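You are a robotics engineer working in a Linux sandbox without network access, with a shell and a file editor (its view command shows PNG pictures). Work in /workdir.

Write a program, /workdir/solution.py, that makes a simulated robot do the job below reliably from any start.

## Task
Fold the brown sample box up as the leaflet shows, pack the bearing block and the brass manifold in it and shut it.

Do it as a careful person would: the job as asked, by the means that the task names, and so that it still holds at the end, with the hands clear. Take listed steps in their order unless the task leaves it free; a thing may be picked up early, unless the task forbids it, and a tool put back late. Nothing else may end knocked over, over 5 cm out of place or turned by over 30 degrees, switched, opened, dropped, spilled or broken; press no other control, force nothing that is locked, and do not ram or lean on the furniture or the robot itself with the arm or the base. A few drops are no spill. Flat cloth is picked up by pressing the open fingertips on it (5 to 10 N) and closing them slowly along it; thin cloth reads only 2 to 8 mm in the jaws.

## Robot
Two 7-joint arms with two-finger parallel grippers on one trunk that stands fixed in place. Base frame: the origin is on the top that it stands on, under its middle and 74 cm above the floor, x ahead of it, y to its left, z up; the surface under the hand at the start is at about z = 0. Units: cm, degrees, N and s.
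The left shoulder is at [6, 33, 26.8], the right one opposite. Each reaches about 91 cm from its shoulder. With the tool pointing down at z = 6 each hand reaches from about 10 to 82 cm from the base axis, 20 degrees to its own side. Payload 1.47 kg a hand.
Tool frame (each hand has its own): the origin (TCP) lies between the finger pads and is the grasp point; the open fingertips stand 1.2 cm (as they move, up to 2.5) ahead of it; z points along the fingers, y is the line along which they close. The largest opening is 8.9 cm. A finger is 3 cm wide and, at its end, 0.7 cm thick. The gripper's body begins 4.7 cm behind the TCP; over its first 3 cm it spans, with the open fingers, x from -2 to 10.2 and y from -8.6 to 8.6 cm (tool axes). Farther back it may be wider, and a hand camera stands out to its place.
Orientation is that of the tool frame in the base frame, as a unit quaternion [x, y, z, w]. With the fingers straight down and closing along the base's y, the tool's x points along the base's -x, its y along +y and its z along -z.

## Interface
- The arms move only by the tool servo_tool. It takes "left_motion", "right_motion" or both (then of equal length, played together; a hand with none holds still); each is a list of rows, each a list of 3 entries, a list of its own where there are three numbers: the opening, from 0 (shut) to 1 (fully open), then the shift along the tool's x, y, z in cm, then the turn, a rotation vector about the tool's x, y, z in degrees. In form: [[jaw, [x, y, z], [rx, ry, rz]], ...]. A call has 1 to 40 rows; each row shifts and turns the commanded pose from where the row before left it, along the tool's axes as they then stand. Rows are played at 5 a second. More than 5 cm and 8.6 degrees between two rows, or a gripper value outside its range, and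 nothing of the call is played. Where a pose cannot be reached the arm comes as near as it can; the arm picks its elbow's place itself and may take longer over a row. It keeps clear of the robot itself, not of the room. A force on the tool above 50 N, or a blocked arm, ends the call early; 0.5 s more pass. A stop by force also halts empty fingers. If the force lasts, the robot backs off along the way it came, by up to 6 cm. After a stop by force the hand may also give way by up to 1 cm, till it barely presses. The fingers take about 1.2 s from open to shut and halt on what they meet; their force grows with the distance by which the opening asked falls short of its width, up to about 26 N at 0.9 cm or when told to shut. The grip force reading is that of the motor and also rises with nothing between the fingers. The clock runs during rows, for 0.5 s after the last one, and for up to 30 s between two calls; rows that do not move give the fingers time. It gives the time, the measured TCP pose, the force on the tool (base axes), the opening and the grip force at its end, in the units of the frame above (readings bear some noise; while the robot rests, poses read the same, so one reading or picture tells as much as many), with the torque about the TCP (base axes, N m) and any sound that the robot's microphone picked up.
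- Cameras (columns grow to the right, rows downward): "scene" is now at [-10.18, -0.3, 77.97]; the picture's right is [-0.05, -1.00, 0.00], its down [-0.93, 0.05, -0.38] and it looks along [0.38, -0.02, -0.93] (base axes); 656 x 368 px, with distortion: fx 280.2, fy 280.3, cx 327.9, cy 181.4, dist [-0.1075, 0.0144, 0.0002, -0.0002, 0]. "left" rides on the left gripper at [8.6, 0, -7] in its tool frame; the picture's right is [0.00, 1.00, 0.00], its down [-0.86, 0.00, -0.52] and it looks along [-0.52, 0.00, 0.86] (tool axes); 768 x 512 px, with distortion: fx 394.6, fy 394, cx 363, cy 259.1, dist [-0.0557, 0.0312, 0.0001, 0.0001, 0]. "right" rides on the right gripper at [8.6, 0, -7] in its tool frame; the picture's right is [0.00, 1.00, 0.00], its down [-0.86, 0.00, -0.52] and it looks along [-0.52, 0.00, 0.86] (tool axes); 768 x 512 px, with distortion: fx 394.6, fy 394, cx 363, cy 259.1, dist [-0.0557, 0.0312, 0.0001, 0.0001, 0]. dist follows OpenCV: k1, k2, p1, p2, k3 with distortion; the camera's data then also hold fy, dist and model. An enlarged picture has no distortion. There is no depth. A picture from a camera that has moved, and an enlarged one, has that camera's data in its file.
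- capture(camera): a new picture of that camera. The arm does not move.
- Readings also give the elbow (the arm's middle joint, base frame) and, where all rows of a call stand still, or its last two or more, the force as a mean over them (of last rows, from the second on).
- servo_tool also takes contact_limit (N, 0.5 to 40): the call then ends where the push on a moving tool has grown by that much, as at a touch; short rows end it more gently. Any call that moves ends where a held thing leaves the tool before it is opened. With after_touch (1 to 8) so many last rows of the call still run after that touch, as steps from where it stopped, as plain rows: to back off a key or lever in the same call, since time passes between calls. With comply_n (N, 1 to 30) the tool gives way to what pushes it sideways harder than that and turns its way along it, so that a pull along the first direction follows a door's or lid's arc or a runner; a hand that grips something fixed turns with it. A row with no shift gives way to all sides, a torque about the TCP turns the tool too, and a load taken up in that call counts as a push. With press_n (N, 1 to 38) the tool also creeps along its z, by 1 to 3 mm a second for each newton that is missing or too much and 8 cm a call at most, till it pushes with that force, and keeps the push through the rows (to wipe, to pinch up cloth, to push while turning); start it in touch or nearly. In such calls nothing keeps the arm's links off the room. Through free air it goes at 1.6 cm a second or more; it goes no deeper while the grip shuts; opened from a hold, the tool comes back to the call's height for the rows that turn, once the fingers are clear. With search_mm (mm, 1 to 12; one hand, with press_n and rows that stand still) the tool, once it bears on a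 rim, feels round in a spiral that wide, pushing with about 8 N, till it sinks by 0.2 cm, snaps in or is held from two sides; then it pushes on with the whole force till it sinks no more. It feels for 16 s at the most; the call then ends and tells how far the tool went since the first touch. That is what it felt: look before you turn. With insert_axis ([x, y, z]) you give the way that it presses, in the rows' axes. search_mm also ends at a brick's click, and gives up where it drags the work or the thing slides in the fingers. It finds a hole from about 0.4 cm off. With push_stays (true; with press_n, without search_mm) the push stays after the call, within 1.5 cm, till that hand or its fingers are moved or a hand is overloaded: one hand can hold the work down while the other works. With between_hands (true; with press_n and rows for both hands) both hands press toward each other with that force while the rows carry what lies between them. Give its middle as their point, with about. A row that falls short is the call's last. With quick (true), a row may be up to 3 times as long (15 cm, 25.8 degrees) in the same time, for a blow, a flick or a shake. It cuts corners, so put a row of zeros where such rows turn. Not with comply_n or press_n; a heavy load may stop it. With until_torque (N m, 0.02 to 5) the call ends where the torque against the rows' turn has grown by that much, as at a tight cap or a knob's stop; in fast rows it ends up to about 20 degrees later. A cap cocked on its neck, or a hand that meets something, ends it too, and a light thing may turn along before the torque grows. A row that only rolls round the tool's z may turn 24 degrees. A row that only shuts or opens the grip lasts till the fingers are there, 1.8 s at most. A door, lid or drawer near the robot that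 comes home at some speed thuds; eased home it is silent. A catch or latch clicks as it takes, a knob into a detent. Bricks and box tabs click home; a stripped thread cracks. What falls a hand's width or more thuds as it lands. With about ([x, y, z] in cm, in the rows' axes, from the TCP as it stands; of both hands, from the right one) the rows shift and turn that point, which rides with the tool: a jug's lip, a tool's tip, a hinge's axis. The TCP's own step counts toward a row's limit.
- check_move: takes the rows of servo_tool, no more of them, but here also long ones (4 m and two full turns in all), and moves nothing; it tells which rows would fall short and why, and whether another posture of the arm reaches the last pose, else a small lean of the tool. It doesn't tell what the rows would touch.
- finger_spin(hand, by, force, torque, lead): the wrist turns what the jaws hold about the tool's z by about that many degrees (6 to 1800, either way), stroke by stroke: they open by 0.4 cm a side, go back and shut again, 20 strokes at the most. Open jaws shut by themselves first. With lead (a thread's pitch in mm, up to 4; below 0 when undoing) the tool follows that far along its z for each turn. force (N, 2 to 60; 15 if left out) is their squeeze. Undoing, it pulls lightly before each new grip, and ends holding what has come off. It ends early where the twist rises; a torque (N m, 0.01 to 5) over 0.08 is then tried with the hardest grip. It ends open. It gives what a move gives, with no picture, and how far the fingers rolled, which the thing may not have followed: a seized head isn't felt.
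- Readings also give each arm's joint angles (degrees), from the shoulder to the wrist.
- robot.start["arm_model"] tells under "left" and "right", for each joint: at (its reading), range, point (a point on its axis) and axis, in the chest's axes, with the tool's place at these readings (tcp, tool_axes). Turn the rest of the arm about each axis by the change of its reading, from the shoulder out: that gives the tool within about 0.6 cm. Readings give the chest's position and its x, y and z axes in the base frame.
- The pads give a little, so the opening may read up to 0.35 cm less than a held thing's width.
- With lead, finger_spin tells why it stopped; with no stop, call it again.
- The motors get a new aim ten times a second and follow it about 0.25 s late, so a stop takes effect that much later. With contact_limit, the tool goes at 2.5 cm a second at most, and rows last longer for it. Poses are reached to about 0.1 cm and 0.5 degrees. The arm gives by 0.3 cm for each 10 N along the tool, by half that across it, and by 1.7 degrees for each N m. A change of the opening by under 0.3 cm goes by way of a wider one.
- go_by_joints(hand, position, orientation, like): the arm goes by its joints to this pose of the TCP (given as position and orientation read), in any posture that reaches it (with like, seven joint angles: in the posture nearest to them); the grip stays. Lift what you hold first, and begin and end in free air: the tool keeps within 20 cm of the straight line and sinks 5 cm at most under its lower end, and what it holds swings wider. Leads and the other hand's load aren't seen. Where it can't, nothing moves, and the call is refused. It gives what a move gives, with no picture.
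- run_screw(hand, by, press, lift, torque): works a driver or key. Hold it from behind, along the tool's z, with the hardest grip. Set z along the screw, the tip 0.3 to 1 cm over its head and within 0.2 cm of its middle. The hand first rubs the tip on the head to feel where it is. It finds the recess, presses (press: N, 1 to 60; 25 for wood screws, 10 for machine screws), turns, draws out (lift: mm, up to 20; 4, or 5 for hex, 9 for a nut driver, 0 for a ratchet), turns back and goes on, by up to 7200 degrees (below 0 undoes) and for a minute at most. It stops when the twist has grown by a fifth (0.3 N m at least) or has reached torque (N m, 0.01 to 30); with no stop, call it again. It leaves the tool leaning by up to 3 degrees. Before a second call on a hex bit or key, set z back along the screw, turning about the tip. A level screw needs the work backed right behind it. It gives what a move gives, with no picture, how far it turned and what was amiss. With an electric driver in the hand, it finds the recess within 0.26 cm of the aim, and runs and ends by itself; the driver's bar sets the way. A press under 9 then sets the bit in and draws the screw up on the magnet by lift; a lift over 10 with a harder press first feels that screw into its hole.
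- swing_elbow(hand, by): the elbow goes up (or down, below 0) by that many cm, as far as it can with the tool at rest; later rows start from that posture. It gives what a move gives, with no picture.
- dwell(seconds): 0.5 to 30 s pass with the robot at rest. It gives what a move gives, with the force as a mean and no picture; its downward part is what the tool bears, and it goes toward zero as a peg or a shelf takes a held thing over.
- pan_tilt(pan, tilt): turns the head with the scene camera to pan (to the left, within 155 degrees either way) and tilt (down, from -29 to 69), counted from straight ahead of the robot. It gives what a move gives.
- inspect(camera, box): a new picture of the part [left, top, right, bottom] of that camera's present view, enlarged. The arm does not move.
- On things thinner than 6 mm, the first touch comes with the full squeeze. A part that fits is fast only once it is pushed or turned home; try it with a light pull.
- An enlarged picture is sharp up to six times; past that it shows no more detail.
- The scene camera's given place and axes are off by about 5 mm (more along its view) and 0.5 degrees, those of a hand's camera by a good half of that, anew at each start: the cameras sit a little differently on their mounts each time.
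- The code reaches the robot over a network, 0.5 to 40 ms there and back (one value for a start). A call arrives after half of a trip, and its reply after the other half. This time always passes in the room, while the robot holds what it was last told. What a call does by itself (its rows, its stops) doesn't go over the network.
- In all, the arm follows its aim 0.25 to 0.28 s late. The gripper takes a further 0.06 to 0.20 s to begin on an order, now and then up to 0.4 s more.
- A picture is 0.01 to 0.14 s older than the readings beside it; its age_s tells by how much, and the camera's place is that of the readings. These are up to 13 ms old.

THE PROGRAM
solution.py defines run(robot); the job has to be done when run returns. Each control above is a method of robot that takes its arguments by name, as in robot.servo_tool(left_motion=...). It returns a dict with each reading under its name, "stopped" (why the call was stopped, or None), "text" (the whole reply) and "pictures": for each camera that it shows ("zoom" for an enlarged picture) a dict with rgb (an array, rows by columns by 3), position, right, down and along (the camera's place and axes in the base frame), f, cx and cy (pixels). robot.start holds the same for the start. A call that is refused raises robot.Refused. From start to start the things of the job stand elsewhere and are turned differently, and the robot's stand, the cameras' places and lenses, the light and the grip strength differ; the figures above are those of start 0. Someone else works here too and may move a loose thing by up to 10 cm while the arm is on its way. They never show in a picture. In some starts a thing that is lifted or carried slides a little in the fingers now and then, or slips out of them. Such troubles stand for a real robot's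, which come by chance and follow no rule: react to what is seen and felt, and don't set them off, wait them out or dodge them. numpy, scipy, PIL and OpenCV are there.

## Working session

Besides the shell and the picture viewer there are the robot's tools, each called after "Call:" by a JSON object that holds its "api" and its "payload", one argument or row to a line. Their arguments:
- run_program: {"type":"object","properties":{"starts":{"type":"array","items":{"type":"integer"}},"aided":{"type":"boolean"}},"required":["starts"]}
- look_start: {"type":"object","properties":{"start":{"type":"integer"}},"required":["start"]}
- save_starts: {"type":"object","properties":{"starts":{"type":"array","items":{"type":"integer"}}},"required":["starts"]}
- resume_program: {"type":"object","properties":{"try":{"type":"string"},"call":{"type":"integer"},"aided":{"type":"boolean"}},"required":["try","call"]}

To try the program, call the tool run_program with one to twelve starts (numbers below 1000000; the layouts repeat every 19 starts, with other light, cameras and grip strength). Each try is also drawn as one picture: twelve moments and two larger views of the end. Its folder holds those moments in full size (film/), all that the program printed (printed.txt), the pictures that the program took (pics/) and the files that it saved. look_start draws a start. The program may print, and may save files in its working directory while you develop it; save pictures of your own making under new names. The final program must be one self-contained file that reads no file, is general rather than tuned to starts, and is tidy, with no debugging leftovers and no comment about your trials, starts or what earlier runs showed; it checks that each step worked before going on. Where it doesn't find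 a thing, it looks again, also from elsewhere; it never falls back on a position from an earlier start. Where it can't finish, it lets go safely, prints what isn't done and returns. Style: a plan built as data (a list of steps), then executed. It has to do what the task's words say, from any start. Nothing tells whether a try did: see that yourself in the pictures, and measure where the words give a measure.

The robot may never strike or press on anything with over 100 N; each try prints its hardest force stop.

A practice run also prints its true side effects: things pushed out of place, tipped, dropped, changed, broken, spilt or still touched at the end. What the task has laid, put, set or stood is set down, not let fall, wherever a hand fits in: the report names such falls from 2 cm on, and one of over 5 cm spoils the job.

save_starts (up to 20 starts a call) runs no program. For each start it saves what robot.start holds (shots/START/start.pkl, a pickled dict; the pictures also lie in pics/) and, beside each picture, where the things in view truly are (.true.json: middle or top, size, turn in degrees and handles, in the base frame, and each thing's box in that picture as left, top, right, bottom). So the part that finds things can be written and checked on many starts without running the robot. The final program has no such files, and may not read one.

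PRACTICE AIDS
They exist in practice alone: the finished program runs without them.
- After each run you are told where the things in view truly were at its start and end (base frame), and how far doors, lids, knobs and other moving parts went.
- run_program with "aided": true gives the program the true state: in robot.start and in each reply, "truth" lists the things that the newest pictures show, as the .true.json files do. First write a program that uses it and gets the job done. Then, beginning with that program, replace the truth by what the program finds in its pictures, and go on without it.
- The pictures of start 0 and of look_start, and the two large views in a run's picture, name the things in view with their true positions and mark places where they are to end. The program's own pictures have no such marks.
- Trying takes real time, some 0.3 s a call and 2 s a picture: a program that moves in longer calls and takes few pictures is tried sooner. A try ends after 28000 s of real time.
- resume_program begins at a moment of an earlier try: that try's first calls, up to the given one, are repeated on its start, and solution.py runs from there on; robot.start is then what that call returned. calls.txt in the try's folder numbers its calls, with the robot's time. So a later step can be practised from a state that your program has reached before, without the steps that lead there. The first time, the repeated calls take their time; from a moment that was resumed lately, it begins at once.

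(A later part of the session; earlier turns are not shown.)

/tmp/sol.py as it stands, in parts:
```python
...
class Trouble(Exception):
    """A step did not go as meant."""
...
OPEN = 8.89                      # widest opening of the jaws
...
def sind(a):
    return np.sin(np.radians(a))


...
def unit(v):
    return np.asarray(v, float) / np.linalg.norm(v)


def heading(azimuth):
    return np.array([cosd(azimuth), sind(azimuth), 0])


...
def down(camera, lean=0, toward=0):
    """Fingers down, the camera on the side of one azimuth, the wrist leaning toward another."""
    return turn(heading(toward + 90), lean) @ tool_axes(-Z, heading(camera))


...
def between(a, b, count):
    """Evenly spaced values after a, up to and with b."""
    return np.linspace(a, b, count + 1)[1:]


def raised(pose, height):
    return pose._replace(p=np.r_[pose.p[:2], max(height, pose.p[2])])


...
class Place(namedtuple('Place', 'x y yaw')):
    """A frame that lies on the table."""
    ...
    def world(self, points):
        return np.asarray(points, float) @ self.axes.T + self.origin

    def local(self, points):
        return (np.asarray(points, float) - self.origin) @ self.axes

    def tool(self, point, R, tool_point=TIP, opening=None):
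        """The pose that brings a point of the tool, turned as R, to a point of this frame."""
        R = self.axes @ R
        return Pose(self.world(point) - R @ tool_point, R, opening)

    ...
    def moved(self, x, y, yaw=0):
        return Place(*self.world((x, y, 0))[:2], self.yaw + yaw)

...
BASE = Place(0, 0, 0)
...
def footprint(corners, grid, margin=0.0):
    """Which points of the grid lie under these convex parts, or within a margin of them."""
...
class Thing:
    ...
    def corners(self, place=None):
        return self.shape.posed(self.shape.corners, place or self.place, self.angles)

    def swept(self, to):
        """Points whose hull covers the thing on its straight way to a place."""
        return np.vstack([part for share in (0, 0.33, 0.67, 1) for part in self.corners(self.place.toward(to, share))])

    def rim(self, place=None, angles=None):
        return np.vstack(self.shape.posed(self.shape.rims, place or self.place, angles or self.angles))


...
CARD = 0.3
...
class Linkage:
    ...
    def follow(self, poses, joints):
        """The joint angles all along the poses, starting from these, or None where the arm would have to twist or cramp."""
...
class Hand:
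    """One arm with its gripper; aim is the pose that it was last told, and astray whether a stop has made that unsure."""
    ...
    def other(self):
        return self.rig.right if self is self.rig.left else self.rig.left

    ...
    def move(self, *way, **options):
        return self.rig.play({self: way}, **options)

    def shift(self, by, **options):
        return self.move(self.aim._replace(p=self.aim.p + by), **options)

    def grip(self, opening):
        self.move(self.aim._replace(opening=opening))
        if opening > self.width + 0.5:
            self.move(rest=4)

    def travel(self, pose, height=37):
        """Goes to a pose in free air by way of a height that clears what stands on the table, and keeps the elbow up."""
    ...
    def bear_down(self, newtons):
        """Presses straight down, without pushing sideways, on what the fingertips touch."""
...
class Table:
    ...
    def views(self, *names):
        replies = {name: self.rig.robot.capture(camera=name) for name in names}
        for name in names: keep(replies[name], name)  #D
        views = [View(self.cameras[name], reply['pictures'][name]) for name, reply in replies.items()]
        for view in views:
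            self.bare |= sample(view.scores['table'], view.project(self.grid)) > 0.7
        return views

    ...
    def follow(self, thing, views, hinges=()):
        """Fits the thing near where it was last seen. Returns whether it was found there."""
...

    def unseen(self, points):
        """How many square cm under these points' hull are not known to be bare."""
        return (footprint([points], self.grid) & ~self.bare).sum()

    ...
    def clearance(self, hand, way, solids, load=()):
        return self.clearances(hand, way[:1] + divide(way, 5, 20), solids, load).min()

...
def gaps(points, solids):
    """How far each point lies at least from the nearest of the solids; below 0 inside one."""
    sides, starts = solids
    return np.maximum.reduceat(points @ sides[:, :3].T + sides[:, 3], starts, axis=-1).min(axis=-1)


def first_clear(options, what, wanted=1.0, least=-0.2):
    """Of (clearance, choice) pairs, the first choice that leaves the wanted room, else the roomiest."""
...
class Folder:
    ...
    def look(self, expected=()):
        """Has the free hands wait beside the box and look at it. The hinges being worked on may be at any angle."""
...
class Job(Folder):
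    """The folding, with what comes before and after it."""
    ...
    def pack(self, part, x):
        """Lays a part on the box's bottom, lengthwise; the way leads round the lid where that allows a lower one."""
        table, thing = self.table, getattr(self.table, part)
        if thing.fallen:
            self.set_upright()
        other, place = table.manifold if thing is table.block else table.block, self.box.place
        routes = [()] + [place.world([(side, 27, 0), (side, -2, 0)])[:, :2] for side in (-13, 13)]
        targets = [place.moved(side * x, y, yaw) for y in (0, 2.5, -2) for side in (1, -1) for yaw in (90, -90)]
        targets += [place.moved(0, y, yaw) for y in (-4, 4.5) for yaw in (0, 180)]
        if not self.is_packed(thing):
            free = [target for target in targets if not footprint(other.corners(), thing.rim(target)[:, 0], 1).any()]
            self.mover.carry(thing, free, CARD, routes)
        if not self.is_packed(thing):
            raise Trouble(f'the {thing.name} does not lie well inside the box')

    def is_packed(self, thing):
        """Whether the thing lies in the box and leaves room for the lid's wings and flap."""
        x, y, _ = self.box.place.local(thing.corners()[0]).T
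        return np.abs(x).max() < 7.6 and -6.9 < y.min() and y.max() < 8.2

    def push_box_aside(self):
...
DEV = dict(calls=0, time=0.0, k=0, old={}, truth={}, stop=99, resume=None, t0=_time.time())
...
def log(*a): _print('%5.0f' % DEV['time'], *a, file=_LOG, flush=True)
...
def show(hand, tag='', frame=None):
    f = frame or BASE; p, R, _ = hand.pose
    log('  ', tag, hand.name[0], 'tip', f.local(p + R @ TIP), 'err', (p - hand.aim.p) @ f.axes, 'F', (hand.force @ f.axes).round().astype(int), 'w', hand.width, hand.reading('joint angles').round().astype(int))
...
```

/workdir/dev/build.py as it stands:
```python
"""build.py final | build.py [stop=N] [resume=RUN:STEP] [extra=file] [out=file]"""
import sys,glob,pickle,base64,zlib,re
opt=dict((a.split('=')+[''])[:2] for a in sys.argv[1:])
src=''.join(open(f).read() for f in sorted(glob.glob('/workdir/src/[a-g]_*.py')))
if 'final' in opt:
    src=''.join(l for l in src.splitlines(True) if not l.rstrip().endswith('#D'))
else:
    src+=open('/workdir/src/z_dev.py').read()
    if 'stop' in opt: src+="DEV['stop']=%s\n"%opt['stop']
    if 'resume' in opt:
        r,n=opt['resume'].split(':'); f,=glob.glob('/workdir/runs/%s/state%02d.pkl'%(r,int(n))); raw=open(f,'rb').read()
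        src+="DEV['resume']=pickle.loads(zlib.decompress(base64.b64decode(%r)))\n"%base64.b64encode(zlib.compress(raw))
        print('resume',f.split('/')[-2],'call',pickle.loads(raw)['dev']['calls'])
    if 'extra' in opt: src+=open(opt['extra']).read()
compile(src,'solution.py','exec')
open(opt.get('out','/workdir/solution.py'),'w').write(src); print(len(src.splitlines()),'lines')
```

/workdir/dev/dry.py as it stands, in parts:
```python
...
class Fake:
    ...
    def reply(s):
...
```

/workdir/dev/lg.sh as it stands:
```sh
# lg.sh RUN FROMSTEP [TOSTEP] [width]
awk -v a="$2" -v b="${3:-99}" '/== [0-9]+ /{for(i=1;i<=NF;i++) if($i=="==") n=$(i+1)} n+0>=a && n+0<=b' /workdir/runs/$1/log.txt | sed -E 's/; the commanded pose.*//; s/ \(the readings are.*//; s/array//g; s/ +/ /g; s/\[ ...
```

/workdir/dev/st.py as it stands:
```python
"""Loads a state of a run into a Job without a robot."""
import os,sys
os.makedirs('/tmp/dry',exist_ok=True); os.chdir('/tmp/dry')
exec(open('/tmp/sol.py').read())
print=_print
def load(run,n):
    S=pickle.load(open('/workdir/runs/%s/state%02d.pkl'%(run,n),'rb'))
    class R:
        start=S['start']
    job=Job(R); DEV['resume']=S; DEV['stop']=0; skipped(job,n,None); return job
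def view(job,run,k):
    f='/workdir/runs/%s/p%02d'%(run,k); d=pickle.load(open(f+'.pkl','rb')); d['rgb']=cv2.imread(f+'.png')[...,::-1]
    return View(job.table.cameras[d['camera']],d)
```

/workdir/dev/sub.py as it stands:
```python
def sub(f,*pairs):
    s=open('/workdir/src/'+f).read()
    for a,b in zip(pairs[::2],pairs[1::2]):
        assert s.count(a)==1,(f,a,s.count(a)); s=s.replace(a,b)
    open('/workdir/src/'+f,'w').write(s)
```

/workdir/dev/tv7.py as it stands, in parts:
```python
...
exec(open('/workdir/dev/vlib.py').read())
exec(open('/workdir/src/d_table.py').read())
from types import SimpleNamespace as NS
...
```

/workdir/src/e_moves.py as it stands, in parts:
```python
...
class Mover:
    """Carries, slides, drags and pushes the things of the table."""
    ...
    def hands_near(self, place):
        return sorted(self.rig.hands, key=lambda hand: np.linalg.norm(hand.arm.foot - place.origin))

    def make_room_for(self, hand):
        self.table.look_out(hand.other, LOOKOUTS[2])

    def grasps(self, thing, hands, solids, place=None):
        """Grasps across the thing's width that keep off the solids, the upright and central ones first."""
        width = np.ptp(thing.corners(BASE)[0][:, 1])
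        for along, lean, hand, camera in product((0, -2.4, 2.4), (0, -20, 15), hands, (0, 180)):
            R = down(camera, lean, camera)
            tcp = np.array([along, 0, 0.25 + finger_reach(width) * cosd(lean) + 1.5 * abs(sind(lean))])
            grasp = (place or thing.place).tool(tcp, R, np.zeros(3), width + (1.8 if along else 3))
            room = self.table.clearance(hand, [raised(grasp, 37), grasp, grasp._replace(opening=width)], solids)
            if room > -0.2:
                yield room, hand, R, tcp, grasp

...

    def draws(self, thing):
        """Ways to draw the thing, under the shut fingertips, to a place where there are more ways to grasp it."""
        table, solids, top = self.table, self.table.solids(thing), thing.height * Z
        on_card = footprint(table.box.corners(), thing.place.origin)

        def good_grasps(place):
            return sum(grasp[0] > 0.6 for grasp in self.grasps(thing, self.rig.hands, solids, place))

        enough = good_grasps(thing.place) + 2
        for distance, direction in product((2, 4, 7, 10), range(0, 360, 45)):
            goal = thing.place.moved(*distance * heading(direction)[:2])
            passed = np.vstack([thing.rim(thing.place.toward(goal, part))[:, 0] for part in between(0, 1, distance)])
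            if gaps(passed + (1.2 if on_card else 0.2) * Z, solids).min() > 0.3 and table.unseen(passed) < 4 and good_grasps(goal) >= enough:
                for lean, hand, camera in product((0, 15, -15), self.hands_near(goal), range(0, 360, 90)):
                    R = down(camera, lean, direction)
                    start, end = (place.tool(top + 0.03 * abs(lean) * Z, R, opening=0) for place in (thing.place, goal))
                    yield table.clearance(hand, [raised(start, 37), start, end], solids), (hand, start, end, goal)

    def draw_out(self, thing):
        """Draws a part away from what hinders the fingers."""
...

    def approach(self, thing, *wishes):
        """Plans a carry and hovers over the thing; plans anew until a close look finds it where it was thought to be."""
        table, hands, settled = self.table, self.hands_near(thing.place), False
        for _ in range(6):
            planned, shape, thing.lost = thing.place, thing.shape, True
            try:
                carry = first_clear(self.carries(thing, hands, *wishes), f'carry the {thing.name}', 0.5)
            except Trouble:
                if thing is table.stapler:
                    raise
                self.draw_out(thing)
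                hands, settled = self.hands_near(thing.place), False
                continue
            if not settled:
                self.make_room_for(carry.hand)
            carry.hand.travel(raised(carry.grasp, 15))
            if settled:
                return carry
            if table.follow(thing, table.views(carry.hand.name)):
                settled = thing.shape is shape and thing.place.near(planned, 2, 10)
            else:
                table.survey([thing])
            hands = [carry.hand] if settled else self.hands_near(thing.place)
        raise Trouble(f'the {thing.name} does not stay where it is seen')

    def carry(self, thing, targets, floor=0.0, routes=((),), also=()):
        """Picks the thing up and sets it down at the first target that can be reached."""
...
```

```bash
cd /workdir; cat > /tmp/ed.py <<'E'
exec(open('dev/sub.py').read())
s=open('src/e_moves.py').read()
a=s.index("    def draws(self, thing):"); b=s.index("    def approach(self, thing")
s=s[:a]+'''    def draws(self, thing, is_better):
        """Ways to draw the thing under the shut fingertips to a better place; the short and upright ones first."""
        table, solids, floor = self.table, self.table.solids(thing), self.table.floor_at(thing.place)

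        def room(place):
            return gaps(thing.rim(place)[:, 0] + (0.2 + 3 * floor) * Z, solids).min()

        for distance, direction in product((1.5, 3, 5, 8, 12), range(0, 360, 45)):
            goal = thing.place.moved(*distance * heading(direction)[:2])
            least = min(room(thing.place.toward(goal, part)) for part in between(0, 1, int(distance)))
            if least > np.clip(room(thing.place) - 0.1, 0, 0.3) and table.unseen(thing.swept(goal)) < 4 and is_better(goal):
                leans = [(0, 0), *product((20, 35), range(0, 360, 90))]
                for (lean, toward), hand, camera in product(leans, self.hands_near(goal), (90, 270, 0, 180)):
                    R, top = down(toward + camera, lean, toward), (floor + thing.height + sind(lean)) * Z
                    start, end = (place.tool(top, R, opening=0) for place in (thing.place, goal))
                    yield table.clearance(hand, [raised(start, 37), start, end], solids), (hand, start, end, goal)

    def draw(self, thing, is_better):
        """Draws a part a little way, with the fingertips pressed on its top."""
        hand, start, end, goal = first_clear(self.draws(thing, is_better), f'get at the {thing.name}', 0.5)
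        log('   draw', thing.name, hand.name, np.array(goal), start.R[:, 2], start.R[:, 0])  #D
        self.make_room_for(hand)
        hand.travel(raised(start, 15))
        thing.lost = True
        hand.move(raised(start, start.p[2] + 2.5))
        if hand.shift(-3.5 * Z, step=0.2, contact_limit=5):
            hand.bear_down(10)
            show(hand, 'on part')  #D
            hand.shift((end.p - start.p) + 0.4 * unit(end.p - start.p), step=0.5, rest=2, contact_limit=15)
            show(hand, 'drawn')  #D
        hand.move(raised(hand.aim, 15))
        thing.place = goal
        if not self.table.follow(thing, self.table.views(hand.name)):
            raise Trouble(f'lost sight of the {thing.name}')

    def draw_clear(self, thing):
        """Draws a part to where there are more ways to grasp it."""
        solids = self.table.solids(thing)

        def good_grasps(place):
            return sum(grasp[0] > 0.4 for grasp in self.grasps(thing, self.rig.hands, solids, place))

        enough = good_grasps(thing.place) + 3
        self.draw(thing, lambda place: good_grasps(place) >= enough)

'''+s[b:]
open('src/e_moves.py','w').write(s)
sub('e_moves.py', "self.draw_out(thing)", "self.draw_clear(thing)",
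"""        width = np.ptp(thing.corners(BASE)[0][:, 1])
""", """        width, place = np.ptp(thing.corners(BASE)[0][:, 1]), place or thing.place
        floor = self.table.floor_at(place)
""", "(place or thing.place).tool(tcp,", "place.tool(tcp + floor * Z,")
sub('d_table.py', """    def unseen(self, points):""", """    def floor_at(self, place):
        return CARD * footprint(self.box.corners(), place.origin)

    def unseen(self, points):""")
sub('g_job.py', """        if not self.is_packed(thing):
            free = [target for target in targets if not footprint(other.corners(), thing.rim(target)[:, 0], 1).any()]
            self.mover.carry(thing, free, CARD, routes)
        if not self.is_packed(thing):
            raise Trouble(f'the {thing.name} does not lie well inside the box')

    def is_packed(self, thing):
        \"\"\"Whether the thing lies in the box and leaves room for the lid's wings and flap.\"\"\"
        x, y, _ = self.box.place.local(thing.corners()[0]).T
        return np.abs(x).max() < 7.6 and -6.9 < y.min() and y.max() < 8.2
""", """        if self.room_in_box(thing) < -1.8:
            free = [target for target in targets if not footprint(other.corners(), thing.rim(target)[:, 0], 1).any()]
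            self.mover.carry(thing, free, CARD, routes)
        if -1.8 <= self.room_in_box(thing) < 0:
            self.mover.draw(thing, lambda place: self.room_in_box(thing, place) > 0.4)
            self.look()
        if self.room_in_box(thing) < 0:
            raise Trouble(f'the {thing.name} does not lie well inside the box')

    def room_in_box(self, thing, place=None):
        \"\"\"How much room the thing leaves for the lid's wings and flap and the back wall; below 0 if it is in their way.\"\"\"
        x, y, _ = self.box.place.local(thing.corners(place)[0]).T
        return min(7.6 - np.abs(x).max(), 6.9 + y.min(), 8.2 - y.max())
""")
E
python /tmp/ed.py;  python dev/build.py out=/tmp/sol.py
cat > /tmp/t.py <<'E'
exec(open('/workdir/dev/st.py').read())
import time
job=load('087_start46',1); T=job.table; M=job.mover
def draw(self,t,better):
    t0=time.time()
    try:
        h,s,e,g=first_clear(self.draws(t,better),'x',0.5); print(np.array(t.place),'->',h.name,np.array(g),s.R[:,2],s.R[:,0],'%.0f s'%(time.time()-t0))
    except Trouble as e: print(np.array(t.place),e,'%.0f s'%(time.time()-t0))
Mover.draw=draw
for p in (Place(60.1,-5.8,16.6),Place(56,2,90),Place(60,12,0),Place(62,-5,90),Place(53,20,90)):
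    T.block.place=p; print(len(list(M.grasps(T.block,job.rig.hands,T.solids(T.block)))),end=' '); M.draw_clear(T.block)
job=load('087_start47',21); T=job.table; M=job.mover; B=T.box.place
for p in ((10.6,0,90),(-10.6,0,90),(-6.8,0,90),(0,-10.2,0),(-3,-5.8,0),(-6.8,-4.3,90),(11,18,90),(0,20,90)):
    T.manifold.place=B.moved(*p); print(p,len(list(M.grasps(T.manifold,job.rig.hands,T.solids(T.manifold)))),end=' ')
    if job.room_in_box(T.manifold)>-1.8: M.draw(T.manifold,lambda place: job.room_in_box(T.manifold, place) > 0.4)
    else: M.draw_clear(T.manifold)
E
python /tmp/t.py
```

```text
1913 lines
0 [60.1 -5.8 16.6] -> right [ 56.3  -12.84  16.6 ] [-0.1   0.33 -0.94] [0.96 0.29 0.  ] 8 s
0 [56  2 90] found no way to x 12 s
0 [60 12  0] found no way to x 9 s
0 [62 -5 90] -> right [ 56.34 -10.66  90.  ] [ 0.    0.34 -0.94] [ 1. -0.  0.] 13 s
0 [53 20 90] found no way to x 11 s
(10.6, 0, 90) 0 [ 37.04 -16.24  91.37] -> right [ 40.04 -16.17  91.37] [-0.01  0.34 -0.94] [ 0.02 -0.94 -0.34] 4 s
(-10.6, 0, 90) 0 [ 15.85 -16.75  91.37] -> right [ 12.85 -16.82  91.37] [ 0.01 -0.34 -0.94] [ 0.02 -0.94  0.34] 3 s
(-6.8, 0, 90) 0 [ 19.65 -16.66  91.37] -> right [ 21.15 -16.62  91.37] [-0.34 -0.01 -0.94] [-0.02  1.    0.  ] 0 s
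(0, -10.2, 0) 0 [ 26.69 -26.69   1.37] -> right [ 26.76 -29.69   1.37] [-0.34 -0.01 -0.94] [ 0.94  0.02 -0.34] 4 s
(-3, -5.8, 0) 0 [ 23.58 -22.36   1.37] -> right [ 23.55 -20.87   1.37] [ 0.01 -0.34 -0.94] [-1.   -0.02  0.  ] 0 s
(-6.8, -4.3, 90) 0 [ 19.75 -20.96  91.37] -> right [ 21.82 -18.78  91.37] [-0.34 -0.01 -0.94] [-0.02  1.    0.  ] 0 s
(11, 18, 90) 0 [37.01  1.76 91.37] -> right [40.63 -1.69 91.37] [-0.34 -0.01 -0.94] [-0.02  1.    0.  ] 7 s
(0, 20, 90) 2 [25.97  3.5  91.37] found no way to x 12 s
```

```bash
cd /workdir; sed -i 's/product((1.5, 3, 5, 8, 12), range(0, 360, 45))/product((1.5, 3, 5, 8, 12, 18, 26), range(0, 360, 45))/' src/e_moves.py; python - <<'E'
exec(open('/workdir/dev/sub.py').read())
sub('e_moves.py', """            goal = thing.place.moved(*distance * heading(direction)[:2])
""", """            goal = Place(*(thing.place.origin + distance * heading(table.rail.place.yaw + direction))[:2], thing.place.yaw)
""")
E
python dev/build.py out=/tmp/sol.py; python /tmp/t.py
```

```text
1913 lines
0 [60.1 -5.8 16.6] -> right [ 47.36 -18.51  16.6 ] [-0.1   0.33 -0.94] [0.96 0.29 0.  ] 13 s
0 [56  2 90] found no way to x 15 s
0 [60 12  0] found no way to x 11 s
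0 [62 -5 90] -> right [ 56.34 -10.65  90.  ] [ 0.    0.34 -0.94] [ 1. -0.  0.] 16 s
0 [53 20 90] -> left [53.02 38.   90.  ] [-0.34  0.   -0.94] [0. 1. 0.] 12 s
(10.6, 0, 90) 0 [ 37.04 -16.24  91.37] -> right [ 40.04 -16.25  91.37] [-0.01  0.34 -0.94] [ 0.02 -0.94 -0.34] 2 s
(-10.6, 0, 90) 0 [ 15.85 -16.75  91.37] -> right [ 12.85 -16.74  91.37] [ 0.01 -0.34 -0.94] [ 0.02 -0.94  0.34] 3 s
(-6.8, 0, 90) 0 [ 19.65 -16.66  91.37] -> right [ 21.15 -16.66  91.37] [-0.34 -0.01 -0.94] [-0.02  1.    0.  ] 0 s
(0, -10.2, 0) 0 [ 26.69 -26.69   1.37] -> right [ 26.68 -29.69   1.37] [-0.34 -0.01 -0.94] [ 0.94  0.02 -0.34] 4 s
(-3, -5.8, 0) 0 [ 23.58 -22.36   1.37] -> right [ 23.59 -20.86   1.37] [ 0.01 -0.34 -0.94] [-1.   -0.02  0.  ] 0 s
(-6.8, -4.3, 90) 0 [ 19.75 -20.96  91.37] -> right [ 21.88 -18.84  91.37] [-0.34 -0.01 -0.94] [-0.02  1.    0.  ] 0 s
(11, 18, 90) 0 [37.01  1.76 91.37] -> right [40.53 -1.79 91.37] [-0.34 -0.01 -0.94] [-0.02  1.    0.  ] 8 s
(0, 20, 90) 2 [25.97  3.5  91.37] found no way to x 18 s
```

```bash
cd /workdir; cat > src/x4.py <<'E'
TRIES = 5
DROPS = {(3.3, -16.3): ('manifold', 10.3, -2, 11), (1.7, -17.7): ('manifold', 8.6, -2, 11), (23.6, 26.1): ('manifold', 6.6, 0, 11), (16.5, -2.4): ('manifold', 3, 0, 11),
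         (16.6, 11.4): ('bearing block', 0, -8, 11), (9.9, -17.8): ('manifold', -6.6, 0, 11), (9, -14.2): ('manifold', 0, 20, 20), (-0.3, -15.6): ('manifold', 8, 20, 20),
         (1.8, -16): ('manifold', 0, 11, 16), (5.1, 16.6): ('bearing block', 6, -3, 11), (6, 16.1): ('bearing block', 9, -3, 11), (24.9, 29.3): ('bearing block', 11, -3, 11)}
JOB = []
_init = Job.__init__
def init(self, robot):
    _init(self, robot); JOB.append(self)
    c = [t for t in robot.start['truth'] if t['name'] == 'brown sample box'][0]['centre']
    JOB.append(DROPS[min(DROPS, key=lambda k: np.hypot(k[0] - c[0], k[1] - c[1]))])
Job.__init__ = init
_move = Hand.move
def move(self, *way, **options):
    job = JOB[0]
    if options.get('carrying') and options.get('step') == 3.2 and job.locked and len(JOB) > 1:
        name, x, y, h = JOB[1]; thing = [t for t in job.table.loose if t.fallen][0]
        if thing.name == name:
            p = job.box.place.world((x, y, h + 2.6)); i = int(np.argmin([np.linalg.norm((w.p - p)[:2]) for w in way[:-1]]))
            _move(self, *way[:i + 1], raised(way[i], p[2]), way[i]._replace(p=p), **options)
            JOB.pop(); log('   STAGED drop', name, x, y, h); self.grip(OPEN); self.grip(0)
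            raise Trouble('staged')
    return _move(self, *way, **options)
Hand.move = move
_keep = keep
def keep(reply, camera):
    _keep(reply, camera)
    if JOB[0].locked and len(JOB) == 1:
        for t in reply.get('truth') or []:
            if t['name'] in ('bearing block', 'brass manifold'):
                v = (t['name'], *JOB[0].box.place.local(t['centre']).round(1), round(t['yaw']))
                if DEV.get(t['name']) != v: DEV[t['name']] = v; log('   true', *v)
E
python dev/build.py out=/tmp/sol.py; for n in 0 6 14; do python dev/dry.py $n; done; python dev/build.py extra=src/x4.py
```

```text
1913 lines
--- layout 0
The box is folded, packed and shut.
sim 811 s, cpu 12 s
   2 clear the work area l-q4 0.9
   3 lay the blank out l-q4 1.2
   4 fold up the near side wall l-post -0.2 l-q7 0.3
   5 fold up the far side wall l-stapler 1.1 hands 0.7
   9 fold in the near front ear r-q4 0.6
   10 fold in the near back ear l-post 0.1
   11 straighten the near side wall l-q7 1.0
   12 fold up the front wall r-q4 0.6
   15 fold the back wall l-q4 0.7
   16 fold the far wing hands -0.4
   17 fold the near wing l-q7 0.3 hands 0.3
   18 fold the flap hands -0.5
   21 pack the manifold l-bearing block 0.8
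   22 shut the box r-q4 0.7
   UNREACHED (4, 'left', [14.0, -3.0, 15.0], [70.0, -22.0, 6.0, 151.0, -4.0, 50.0, 168.0])
   UNREACHED (4, 'left', [14.0, -3.0, 10.0], [60.0, -14.0, 20.0, 146.0, -2.0, 46.0, 171.0])
   UNREACHED (4, 'left', [14.0, -3.0, 6.0], [60.0, -14.0, 20.0, 146.0, -2.0, 46.0, 171.0])
   unreached in steps [4, 9, 17]
--- layout 6
The box is folded, packed and shut.
sim 850 s, cpu 25 s
   3 lay the blank out l-q4 0.6
   4 fold up the near side wall l-post -0.2 l-q7 0.3
   5 fold up the far side wall l-leaflet 0.6 hands 0.7
   7 fold in the far front ear r-rail 0.3
   9 fold in the near front ear r-q4 0.6
   10 fold in the near back ear l-post 0.1
   11 straighten the near side wall l-q7 1.0
   12 fold up the front wall r-q4 0.6
   15 fold the back wall l-q4 0.6
   16 fold the far wing hands -0.4
   17 fold the near wing l-q7 0.3 hands 0.3
   18 fold the flap hands -0.5
   21 pack the manifold l-bearing block 0.8
   22 shut the box r-rail 1.0 r-q4 0.7
   23 push the box aside r-q4 0.7
   UNREACHED (4, 'left', [14.0, -3.0, 15.0], [70.0, -22.0, 6.0, 151.0, -4.0, 50.0, 168.0])
   UNREACHED (4, 'left', [14.0, -3.0, 10.0], [60.0, -14.0, 20.0, 146.0, -1.0, 46.0, 171.0])
   UNREACHED (4, 'left', [14.0, -3.0, 6.0], [60.0, -14.0, 20.0, 146.0, -1.0, 46.0, 171.0])
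   unreached in steps [4, 9, 17, 21]
--- layout 14
The box is folded, packed and shut.
sim 801 s, cpu 28 s
   1 move the leaflet away r-leaflet 1.0 r-rail 1.0
   3 lay the blank out l-post 1.2
   4 fold up the near side wall l-post -0.2 l-q7 0.3
   5 fold up the far side wall hands 0.7
   9 fold in the near front ear r-q4 0.6
   10 fold in the near back ear l-post 0.1
   11 straighten the near side wall l-q7 1.0
   12 fold up the front wall r-q4 0.6
   15 fold the back wall l-q4 0.6
   16 fold the far wing hands -0.4
   17 fold the near wing l-q7 0.3 hands 0.3
   18 fold the flap hands -0.5
   21 pack the manifold l-bearing block 0.8
   22 shut the box r-q4 0.7
   UNREACHED (4, 'left', [14.0, -3.0, 15.0], [70.0, -22.0, 6.0, 151.0, -4.0, 50.0, 168.0])
   UNREACHED (4, 'left', [14.0, -3.0, 10.0], [60.0, -14.0, 20.0, 146.0, -2.0, 46.0, 171.0])
   UNREACHED (4, 'left', [14.0, -3.0, 6.0], [60.0, -14.0, 20.0, 146.0, -2.0, 46.0, 171.0])
   unreached in steps [4, 9, 17]
1944 lines
```

```bash
cd /workdir; for r in 41 55 50; do sh dev/lg.sh 087_start$r 4 4 150 | head -22 | grep -v "box (\|elbow" | head -14; echo; done; sh dev/lg.sh 087_start40 3 3 150 | head -22
```

```text
 163 == 4 fold up the near side wall call 122 real 330
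 174 bear r tip [25.91 -7.66 0.31] err [-0.06 -0.06 0.11] F [-1 -4 11] w 0.0 [65 -3 -9 164 68 10 -11]
 176 bear r tip [25.92 -7.65 0.28] err [-0.01 0.08 0.37] F [-4 -8 25] w 0.0 [65 -3 -9 164 70 10 -12]
 178 bear r tip [25.91 -7.65 0.3] err [0.12 0.37 0.5] F [-1 0 15] w 0.0 [65 -3 -9 164 71 10 -14]
 179 bear r tip [25.91 -7.65 0.27] err [0.15 0.37 0.77] F [-3 -3 27] w 0.0 [65 -3 -9 164 72 10 -14]
 180 bear r tip [25.92 -7.64 0.27] err [0.28 0.49 0.83] F [-2 -3 29] w 0.0 [65 -3 -9 164 73 10 -15]
 182 bear r tip [25.92 -7.64 0.28] err [0.35 0.6 0.86] F [1 2 25] w 0.0 [65 -3 -9 164 74 10 -17]
 183 bear r tip [25.92 -7.65 0.28] err [0.33 0.51 0.97] F [0 1 29] w 0.0 [65 -3 -9 164 74 10 -17]
 183 holds r tip [-0.05 -5.09 0.28] err [0.33 0.51 0.97] F [0 1 29] w 0.0 [65 -3 -9 164 74 10 -17]
 188 touch 0.04 l tip [3.41 0.04 0.18] err [0.56 0.04 0.01] F [11 -3 5] w 4.22 [-27 -17 112 150 26 25 152]
 190 >> stopped in row 2 (right hand): F passed its limit at 50 N
 190 TROUBLE stopped in row 2 (right hand): F passed its limit at 50 N
 190 l tip [-11.97 -0.5 0.18] err [0. 0. 0.] F [-1 0 1] w 3.98 [-27 -17 112 150 26 25 151]
 190 r tip [-0.1 -5.37 0.38] err [0. 0. 0.] F [-2 -1 5] w 0.0 [65 -4 -9 164 73 10 -16]

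 166 == 4 fold up the near side wall call 121 real 322
 177 bear r tip [27.18 -7.85 0.33] err [0.05 -0.08 0.13] F [-1 -2 6] w 0.01 [59 -2 -6 163 65 11 -10]
 179 bear r tip [27.19 -7.84 0.29] err [0.07 -0.02 0.39] F [-1 -2 13] w 0.01 [59 -2 -6 163 67 11 -12]
 180 bear r tip [27.17 -7.85 0.3] err [0.1 0.05 0.7] F [-3 -6 24] w 0.01 [60 -2 -6 163 68 11 -12]
 182 bear r tip [27.17 -7.85 0.31] err [0.21 0.27 0.83] F [-3 -3 26] w 0.01 [60 -2 -6 163 69 11 -14]
 183 bear r tip [27.18 -7.84 0.3] err [0.33 0.38 0.92] F [-2 -2 27] w 0.01 [60 -2 -6 163 70 11 -15]
 184 bear r tip [27.18 -7.84 0.3] err [0.42 0.44 0.99] F [-1 -3 30] w 0.01 [60 -2 -6 163 71 11 -15]
 186 bear r tip [27.18 -7.84 0.3] err [0.45 0.53 1.] F [0 0 28] w 0.01 [60 -2 -6 163 71 11 -16]
 186 holds r tip [0.04 -5.08 0.3] err [0.45 0.53 1.] F [0 0 28] w 0.01 [60 -2 -6 163 71 11 -16]
 190 >> stopped in row 6 (right hand): F passed its limit at 50 N
 190 TROUBLE stopped in row 6 (right hand): F passed its limit at 50 N
 190 l tip [-12.1 -0.46 0.21] err [0. 0. 0.] F [-13 4 6] w 4.0 [-23 -26 108 148 42 30 138]
 190 r tip [-0.06 -5.32 0.38] err [0. 0. 0.] F [-1 1 29] w 0.01 [59 -2 -6 163 71 11 -16]
 214 bear r tip [27.42 -7.72 0.38] err [0.06 -0. 0.18] F [-1 0 5] w 0.01 [59 -2 -6 163 66 12 -11]

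 156 == 4 fold up the near side wall call 113 real 310
 167 bear r tip [27.25 -7.68 0.36] err [0.04 -0.06 0.16] F [-1 -1 5] w 0.02 [59 -2 -6 163 66 12 -11]
 169 bear r tip [27.27 -7.68 0.3] err [0.1 -0. 0.39] F [-2 -4 15] w 0.02 [59 -2 -6 163 67 12 -12]
 170 bear r tip [27.27 -7.67 0.28] err [0.17 0.16 0.67] F [-2 -4 23] w 0.02 [60 -2 -6 162 69 12 -14]
 172 bear r tip [27.27 -7.68 0.27] err [0.25 0.3 0.82] F [-4 -2 25] w 0.02 [60 -2 -6 162 70 12 -15]
 173 bear r tip [27.27 -7.67 0.28] err [0.39 0.39 0.92] F [0 -2 25] w 0.02 [60 -2 -6 162 71 11 -16]
 174 bear r tip [27.27 -7.67 0.28] err [0.38 0.44 1.02] F [-1 -1 28] w 0.02 [60 -2 -6 162 72 11 -17]
 174 holds r tip [0.05 -5.03 0.28] err [0.38 0.44 1.02] F [-1 -1 28] w 0.02 [60 -2 -6 162 72 11 -17]
 179 touch 0.04 l tip [3.43 0.18 0.18] err [0.59 0.2 0.01] F [9 -1 4] w 4.17 [-26 -23 110 148 36 29 143]
 184 lifted l tip [1.68 0.05 3.78] err [0.74 0.07 -0.2] F [13 -3 6] w 4.23 [-14 -21 93 148 29 34 144]
 190 [46l] nw=16
 192 bear r tip [27.44 -7.67 0.28] err [0.48 0.45 1.11] F [1 -1 30] w 0.02 [59 -2 -6 162 72 11 -17]
 202 bent 143.6 l tip [-4.65 0.13 2.63] err [0.4 0.14 0.13] F [8 -4 12] w 4.14 [-21 -32 99 150 38 26 134]
 216 [47l] nfe=-10 nw=85 nbe=-10

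 68 == 3 lay the blank out call 41 real 109
 68 drag [('left', (0, 27, 0), ([-0.2, 0. , -1.])), ('right', (6, 11.5, 0), ([0., 0., -1.]))] [18.84 -7.99 -0.4]
 74 elbow r tip [41.76 -58.05 37.39] err [0.02 0.01 -0.01] F [0 0 1] w 0.02 [-18 -30 -21 126 10 58 -42]
 75 by joints right [-18. -30. -22. 126. 10. 58. -42.] [76. -31. -2. 122. -1. 89. 74.]
 79 <12> box (9.1 -14.0 -1.2) err 0.14 0.17 -0.2 sh 1.00
 83 pressed l tip [9.62 12.95 0.52] err [-0.08 -0.01 0.43] F [-4 3 15] w 0.0 [40 -24 39 174 43 40 39]
 83 pressed r tip [15.39 -2.6 0.27] err [0.01 0.06 0.32] F [-2 -4 11] w 0.02 [70 -2 2 160 0 22 74]
 86 >> stopped in row 14 (right hand): F passed its limit at 50 N
 86 dragged l tip [13.45 15.14 0.56] err [0. 0. 0.] F [1 0 1] w 0.0 [34 -25 34 175 37 40 32]
 86 dragged r tip [19.14 -0.18 0.3] err [0. 0. 0.] F [2 0 1] w 0.02 [68 3 1 153 0 24 69]
 88 <15> box (12.1 -11.7 -3.2) err 0.19 0.23 -0.2 sh 1.00
 88 drag [('left', (0, 27, 0), ([-0.2, 0. , -1.])), ('right', (10.8, -5, 0), ([0., 0., -1.]))] [19.31 -7.23 -1.66]
 92 <18> box (12.1 -11.7 -2.8) err 0.19 0.23 0.2 sh 0.99
 95 pressed l tip [13.36 15.27 0.52] err [-0.06 -0.03 0.43] F [-5 5 18] w 0.0 [34 -25 33 176 38 40 30]
 95 pressed r tip [22.65 -17.16 0.28] err [0.01 0.03 0.33] F [-1 -3 7] w 0.02 [52 -20 -12 177 -11 22 51]
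 97 >> stopped in row 9 (right hand): F passed its limit at 50 N
 97 dragged l tip [15.57 16.21 0.57] err [0. 0. 0.] F [0 1 2] w 0.0 [30 -24 30 175 34 39 26]
 97 dragged r tip [24.71 -15.79 0.29] err [0. 0. 0.] F [-1 -1 1] w 0.02 [53 -14 -13 172 -9 21 49]
 98 <21> box (13.9 -10.7 -3.8) err 0.16 0.14 0.2 sh 1.00
 98 drag [('left', (0, 27, 0), ([-0.2, 0. , -1.])), ('right', (10.8, -5, 0), ([0., 0., -1.]))] [20.98 -6.24 -1.75]
 102 pressed l tip [15.61 16.2 0.54] err [-0.06 -0.1 0.45] F [-1 6 17] w 0.0 [30 -23 30 175 34 39 26]
 102 pressed r tip [24.34 -16.4 0.26] err [0.05 -0.02 0.31] F [-3 -2 10] w 0.02 [51 -15 -11 173 -8 22 49]
```

```bash
cd /workdir && ls && wc -l solution.py src/*.py && cat src/x4.py && ls runs 2>/dev/null | tail -5; ls -d */ | head -30
```

```text
dev
pics
runs
shots
solution.py
src
start0
v
  1944 solution.py
   182 src/a_geom.py
   299 src/b_vision.py
   240 src/c_arm.py
   157 src/d_table.py
   327 src/e_moves.py
   440 src/f_fold.py
   203 src/g_job.py
    20 src/x1.py
    37 src/x2.py
    29 src/x3.py
    31 src/x4.py
    65 src/z_dev.py
  3974 total
TRIES = 5
DROPS = {(3.3, -16.3): ('manifold', 10.3, -2, 11), (1.7, -17.7): ('manifold', 8.6, -2, 11), (23.6, 26.1): ('manifold', 6.6, 0, 11), (16.5, -2.4): ('manifold', 3, 0, 11),
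         (16.6, 11.4): ('bearing block', 0, -8, 11), (9.9, -17.8): ('manifold', -6.6, 0, 11), (9, -14.2): ('manifold', 0, 20, 20), (-0.3, -15.6): ('manifold', 8, 20, 20),
         (1.8, -16): ('manifold', 0, 11, 16), (5.1, 16.6): ('bearing block', 6, -3, 11), (6, 16.1): ('bearing block', 9, -3, 11), (24.9, 29.3): ('bearing block', 11, -3, 11)}
JOB = []
_init = Job.__init__
def init(self, robot):
    _init(self, robot); JOB.append(self)
    c = [t for t in robot.start['truth'] if t['name'] == 'brown sample box'][0]['centre']
    JOB.append(DROPS[min(DROPS, key=lambda k: np.hypot(k[0] - c[0], k[1] - c[1]))])
Job.__init__ = init
_move = Hand.move
def move(self, *way, **options):
    job = JOB[0]
    if options.get('carrying') and options.get('step') == 3.2 and job.locked and len(JOB) > 1:
        name, x, y, h = JOB[1]; thing = [t for t in job.table.loose if t.fallen][0]
        if thing.name == name:
            p = job.box.place.world((x, y, h + 2.6)); i = int(np.argmin([np.linalg.norm((w.p - p)[:2]) for w in way[:-1]]))
            _move(self, *way[:i + 1], raised(way[i], p[2]), way[i]._replace(p=p), **options)
            JOB.pop(); log('   STAGED drop', name, x, y, h); self.grip(OPEN); self.grip(0)
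            raise Trouble('staged')
    return _move(self, *way, **options)
Hand.move = move
_keep = keep
def keep(reply, camera):
    _keep(reply, camera)
    if JOB[0].locked and len(JOB) == 1:
        for t in reply.get('truth') or []:
            if t['name'] in ('bearing block', 'brass manifold'):
                v = (t['name'], *JOB[0].box.place.local(t['centre']).round(1), round(t['yaw']))
                if DEV.get(t['name']) != v: DEV[t['name']] = v; log('   true', *v)
087_start54
087_start55
087_start61
087_start64
088_start52
dev/
pics/
runs/
shots/
src/
start0/
v/
```

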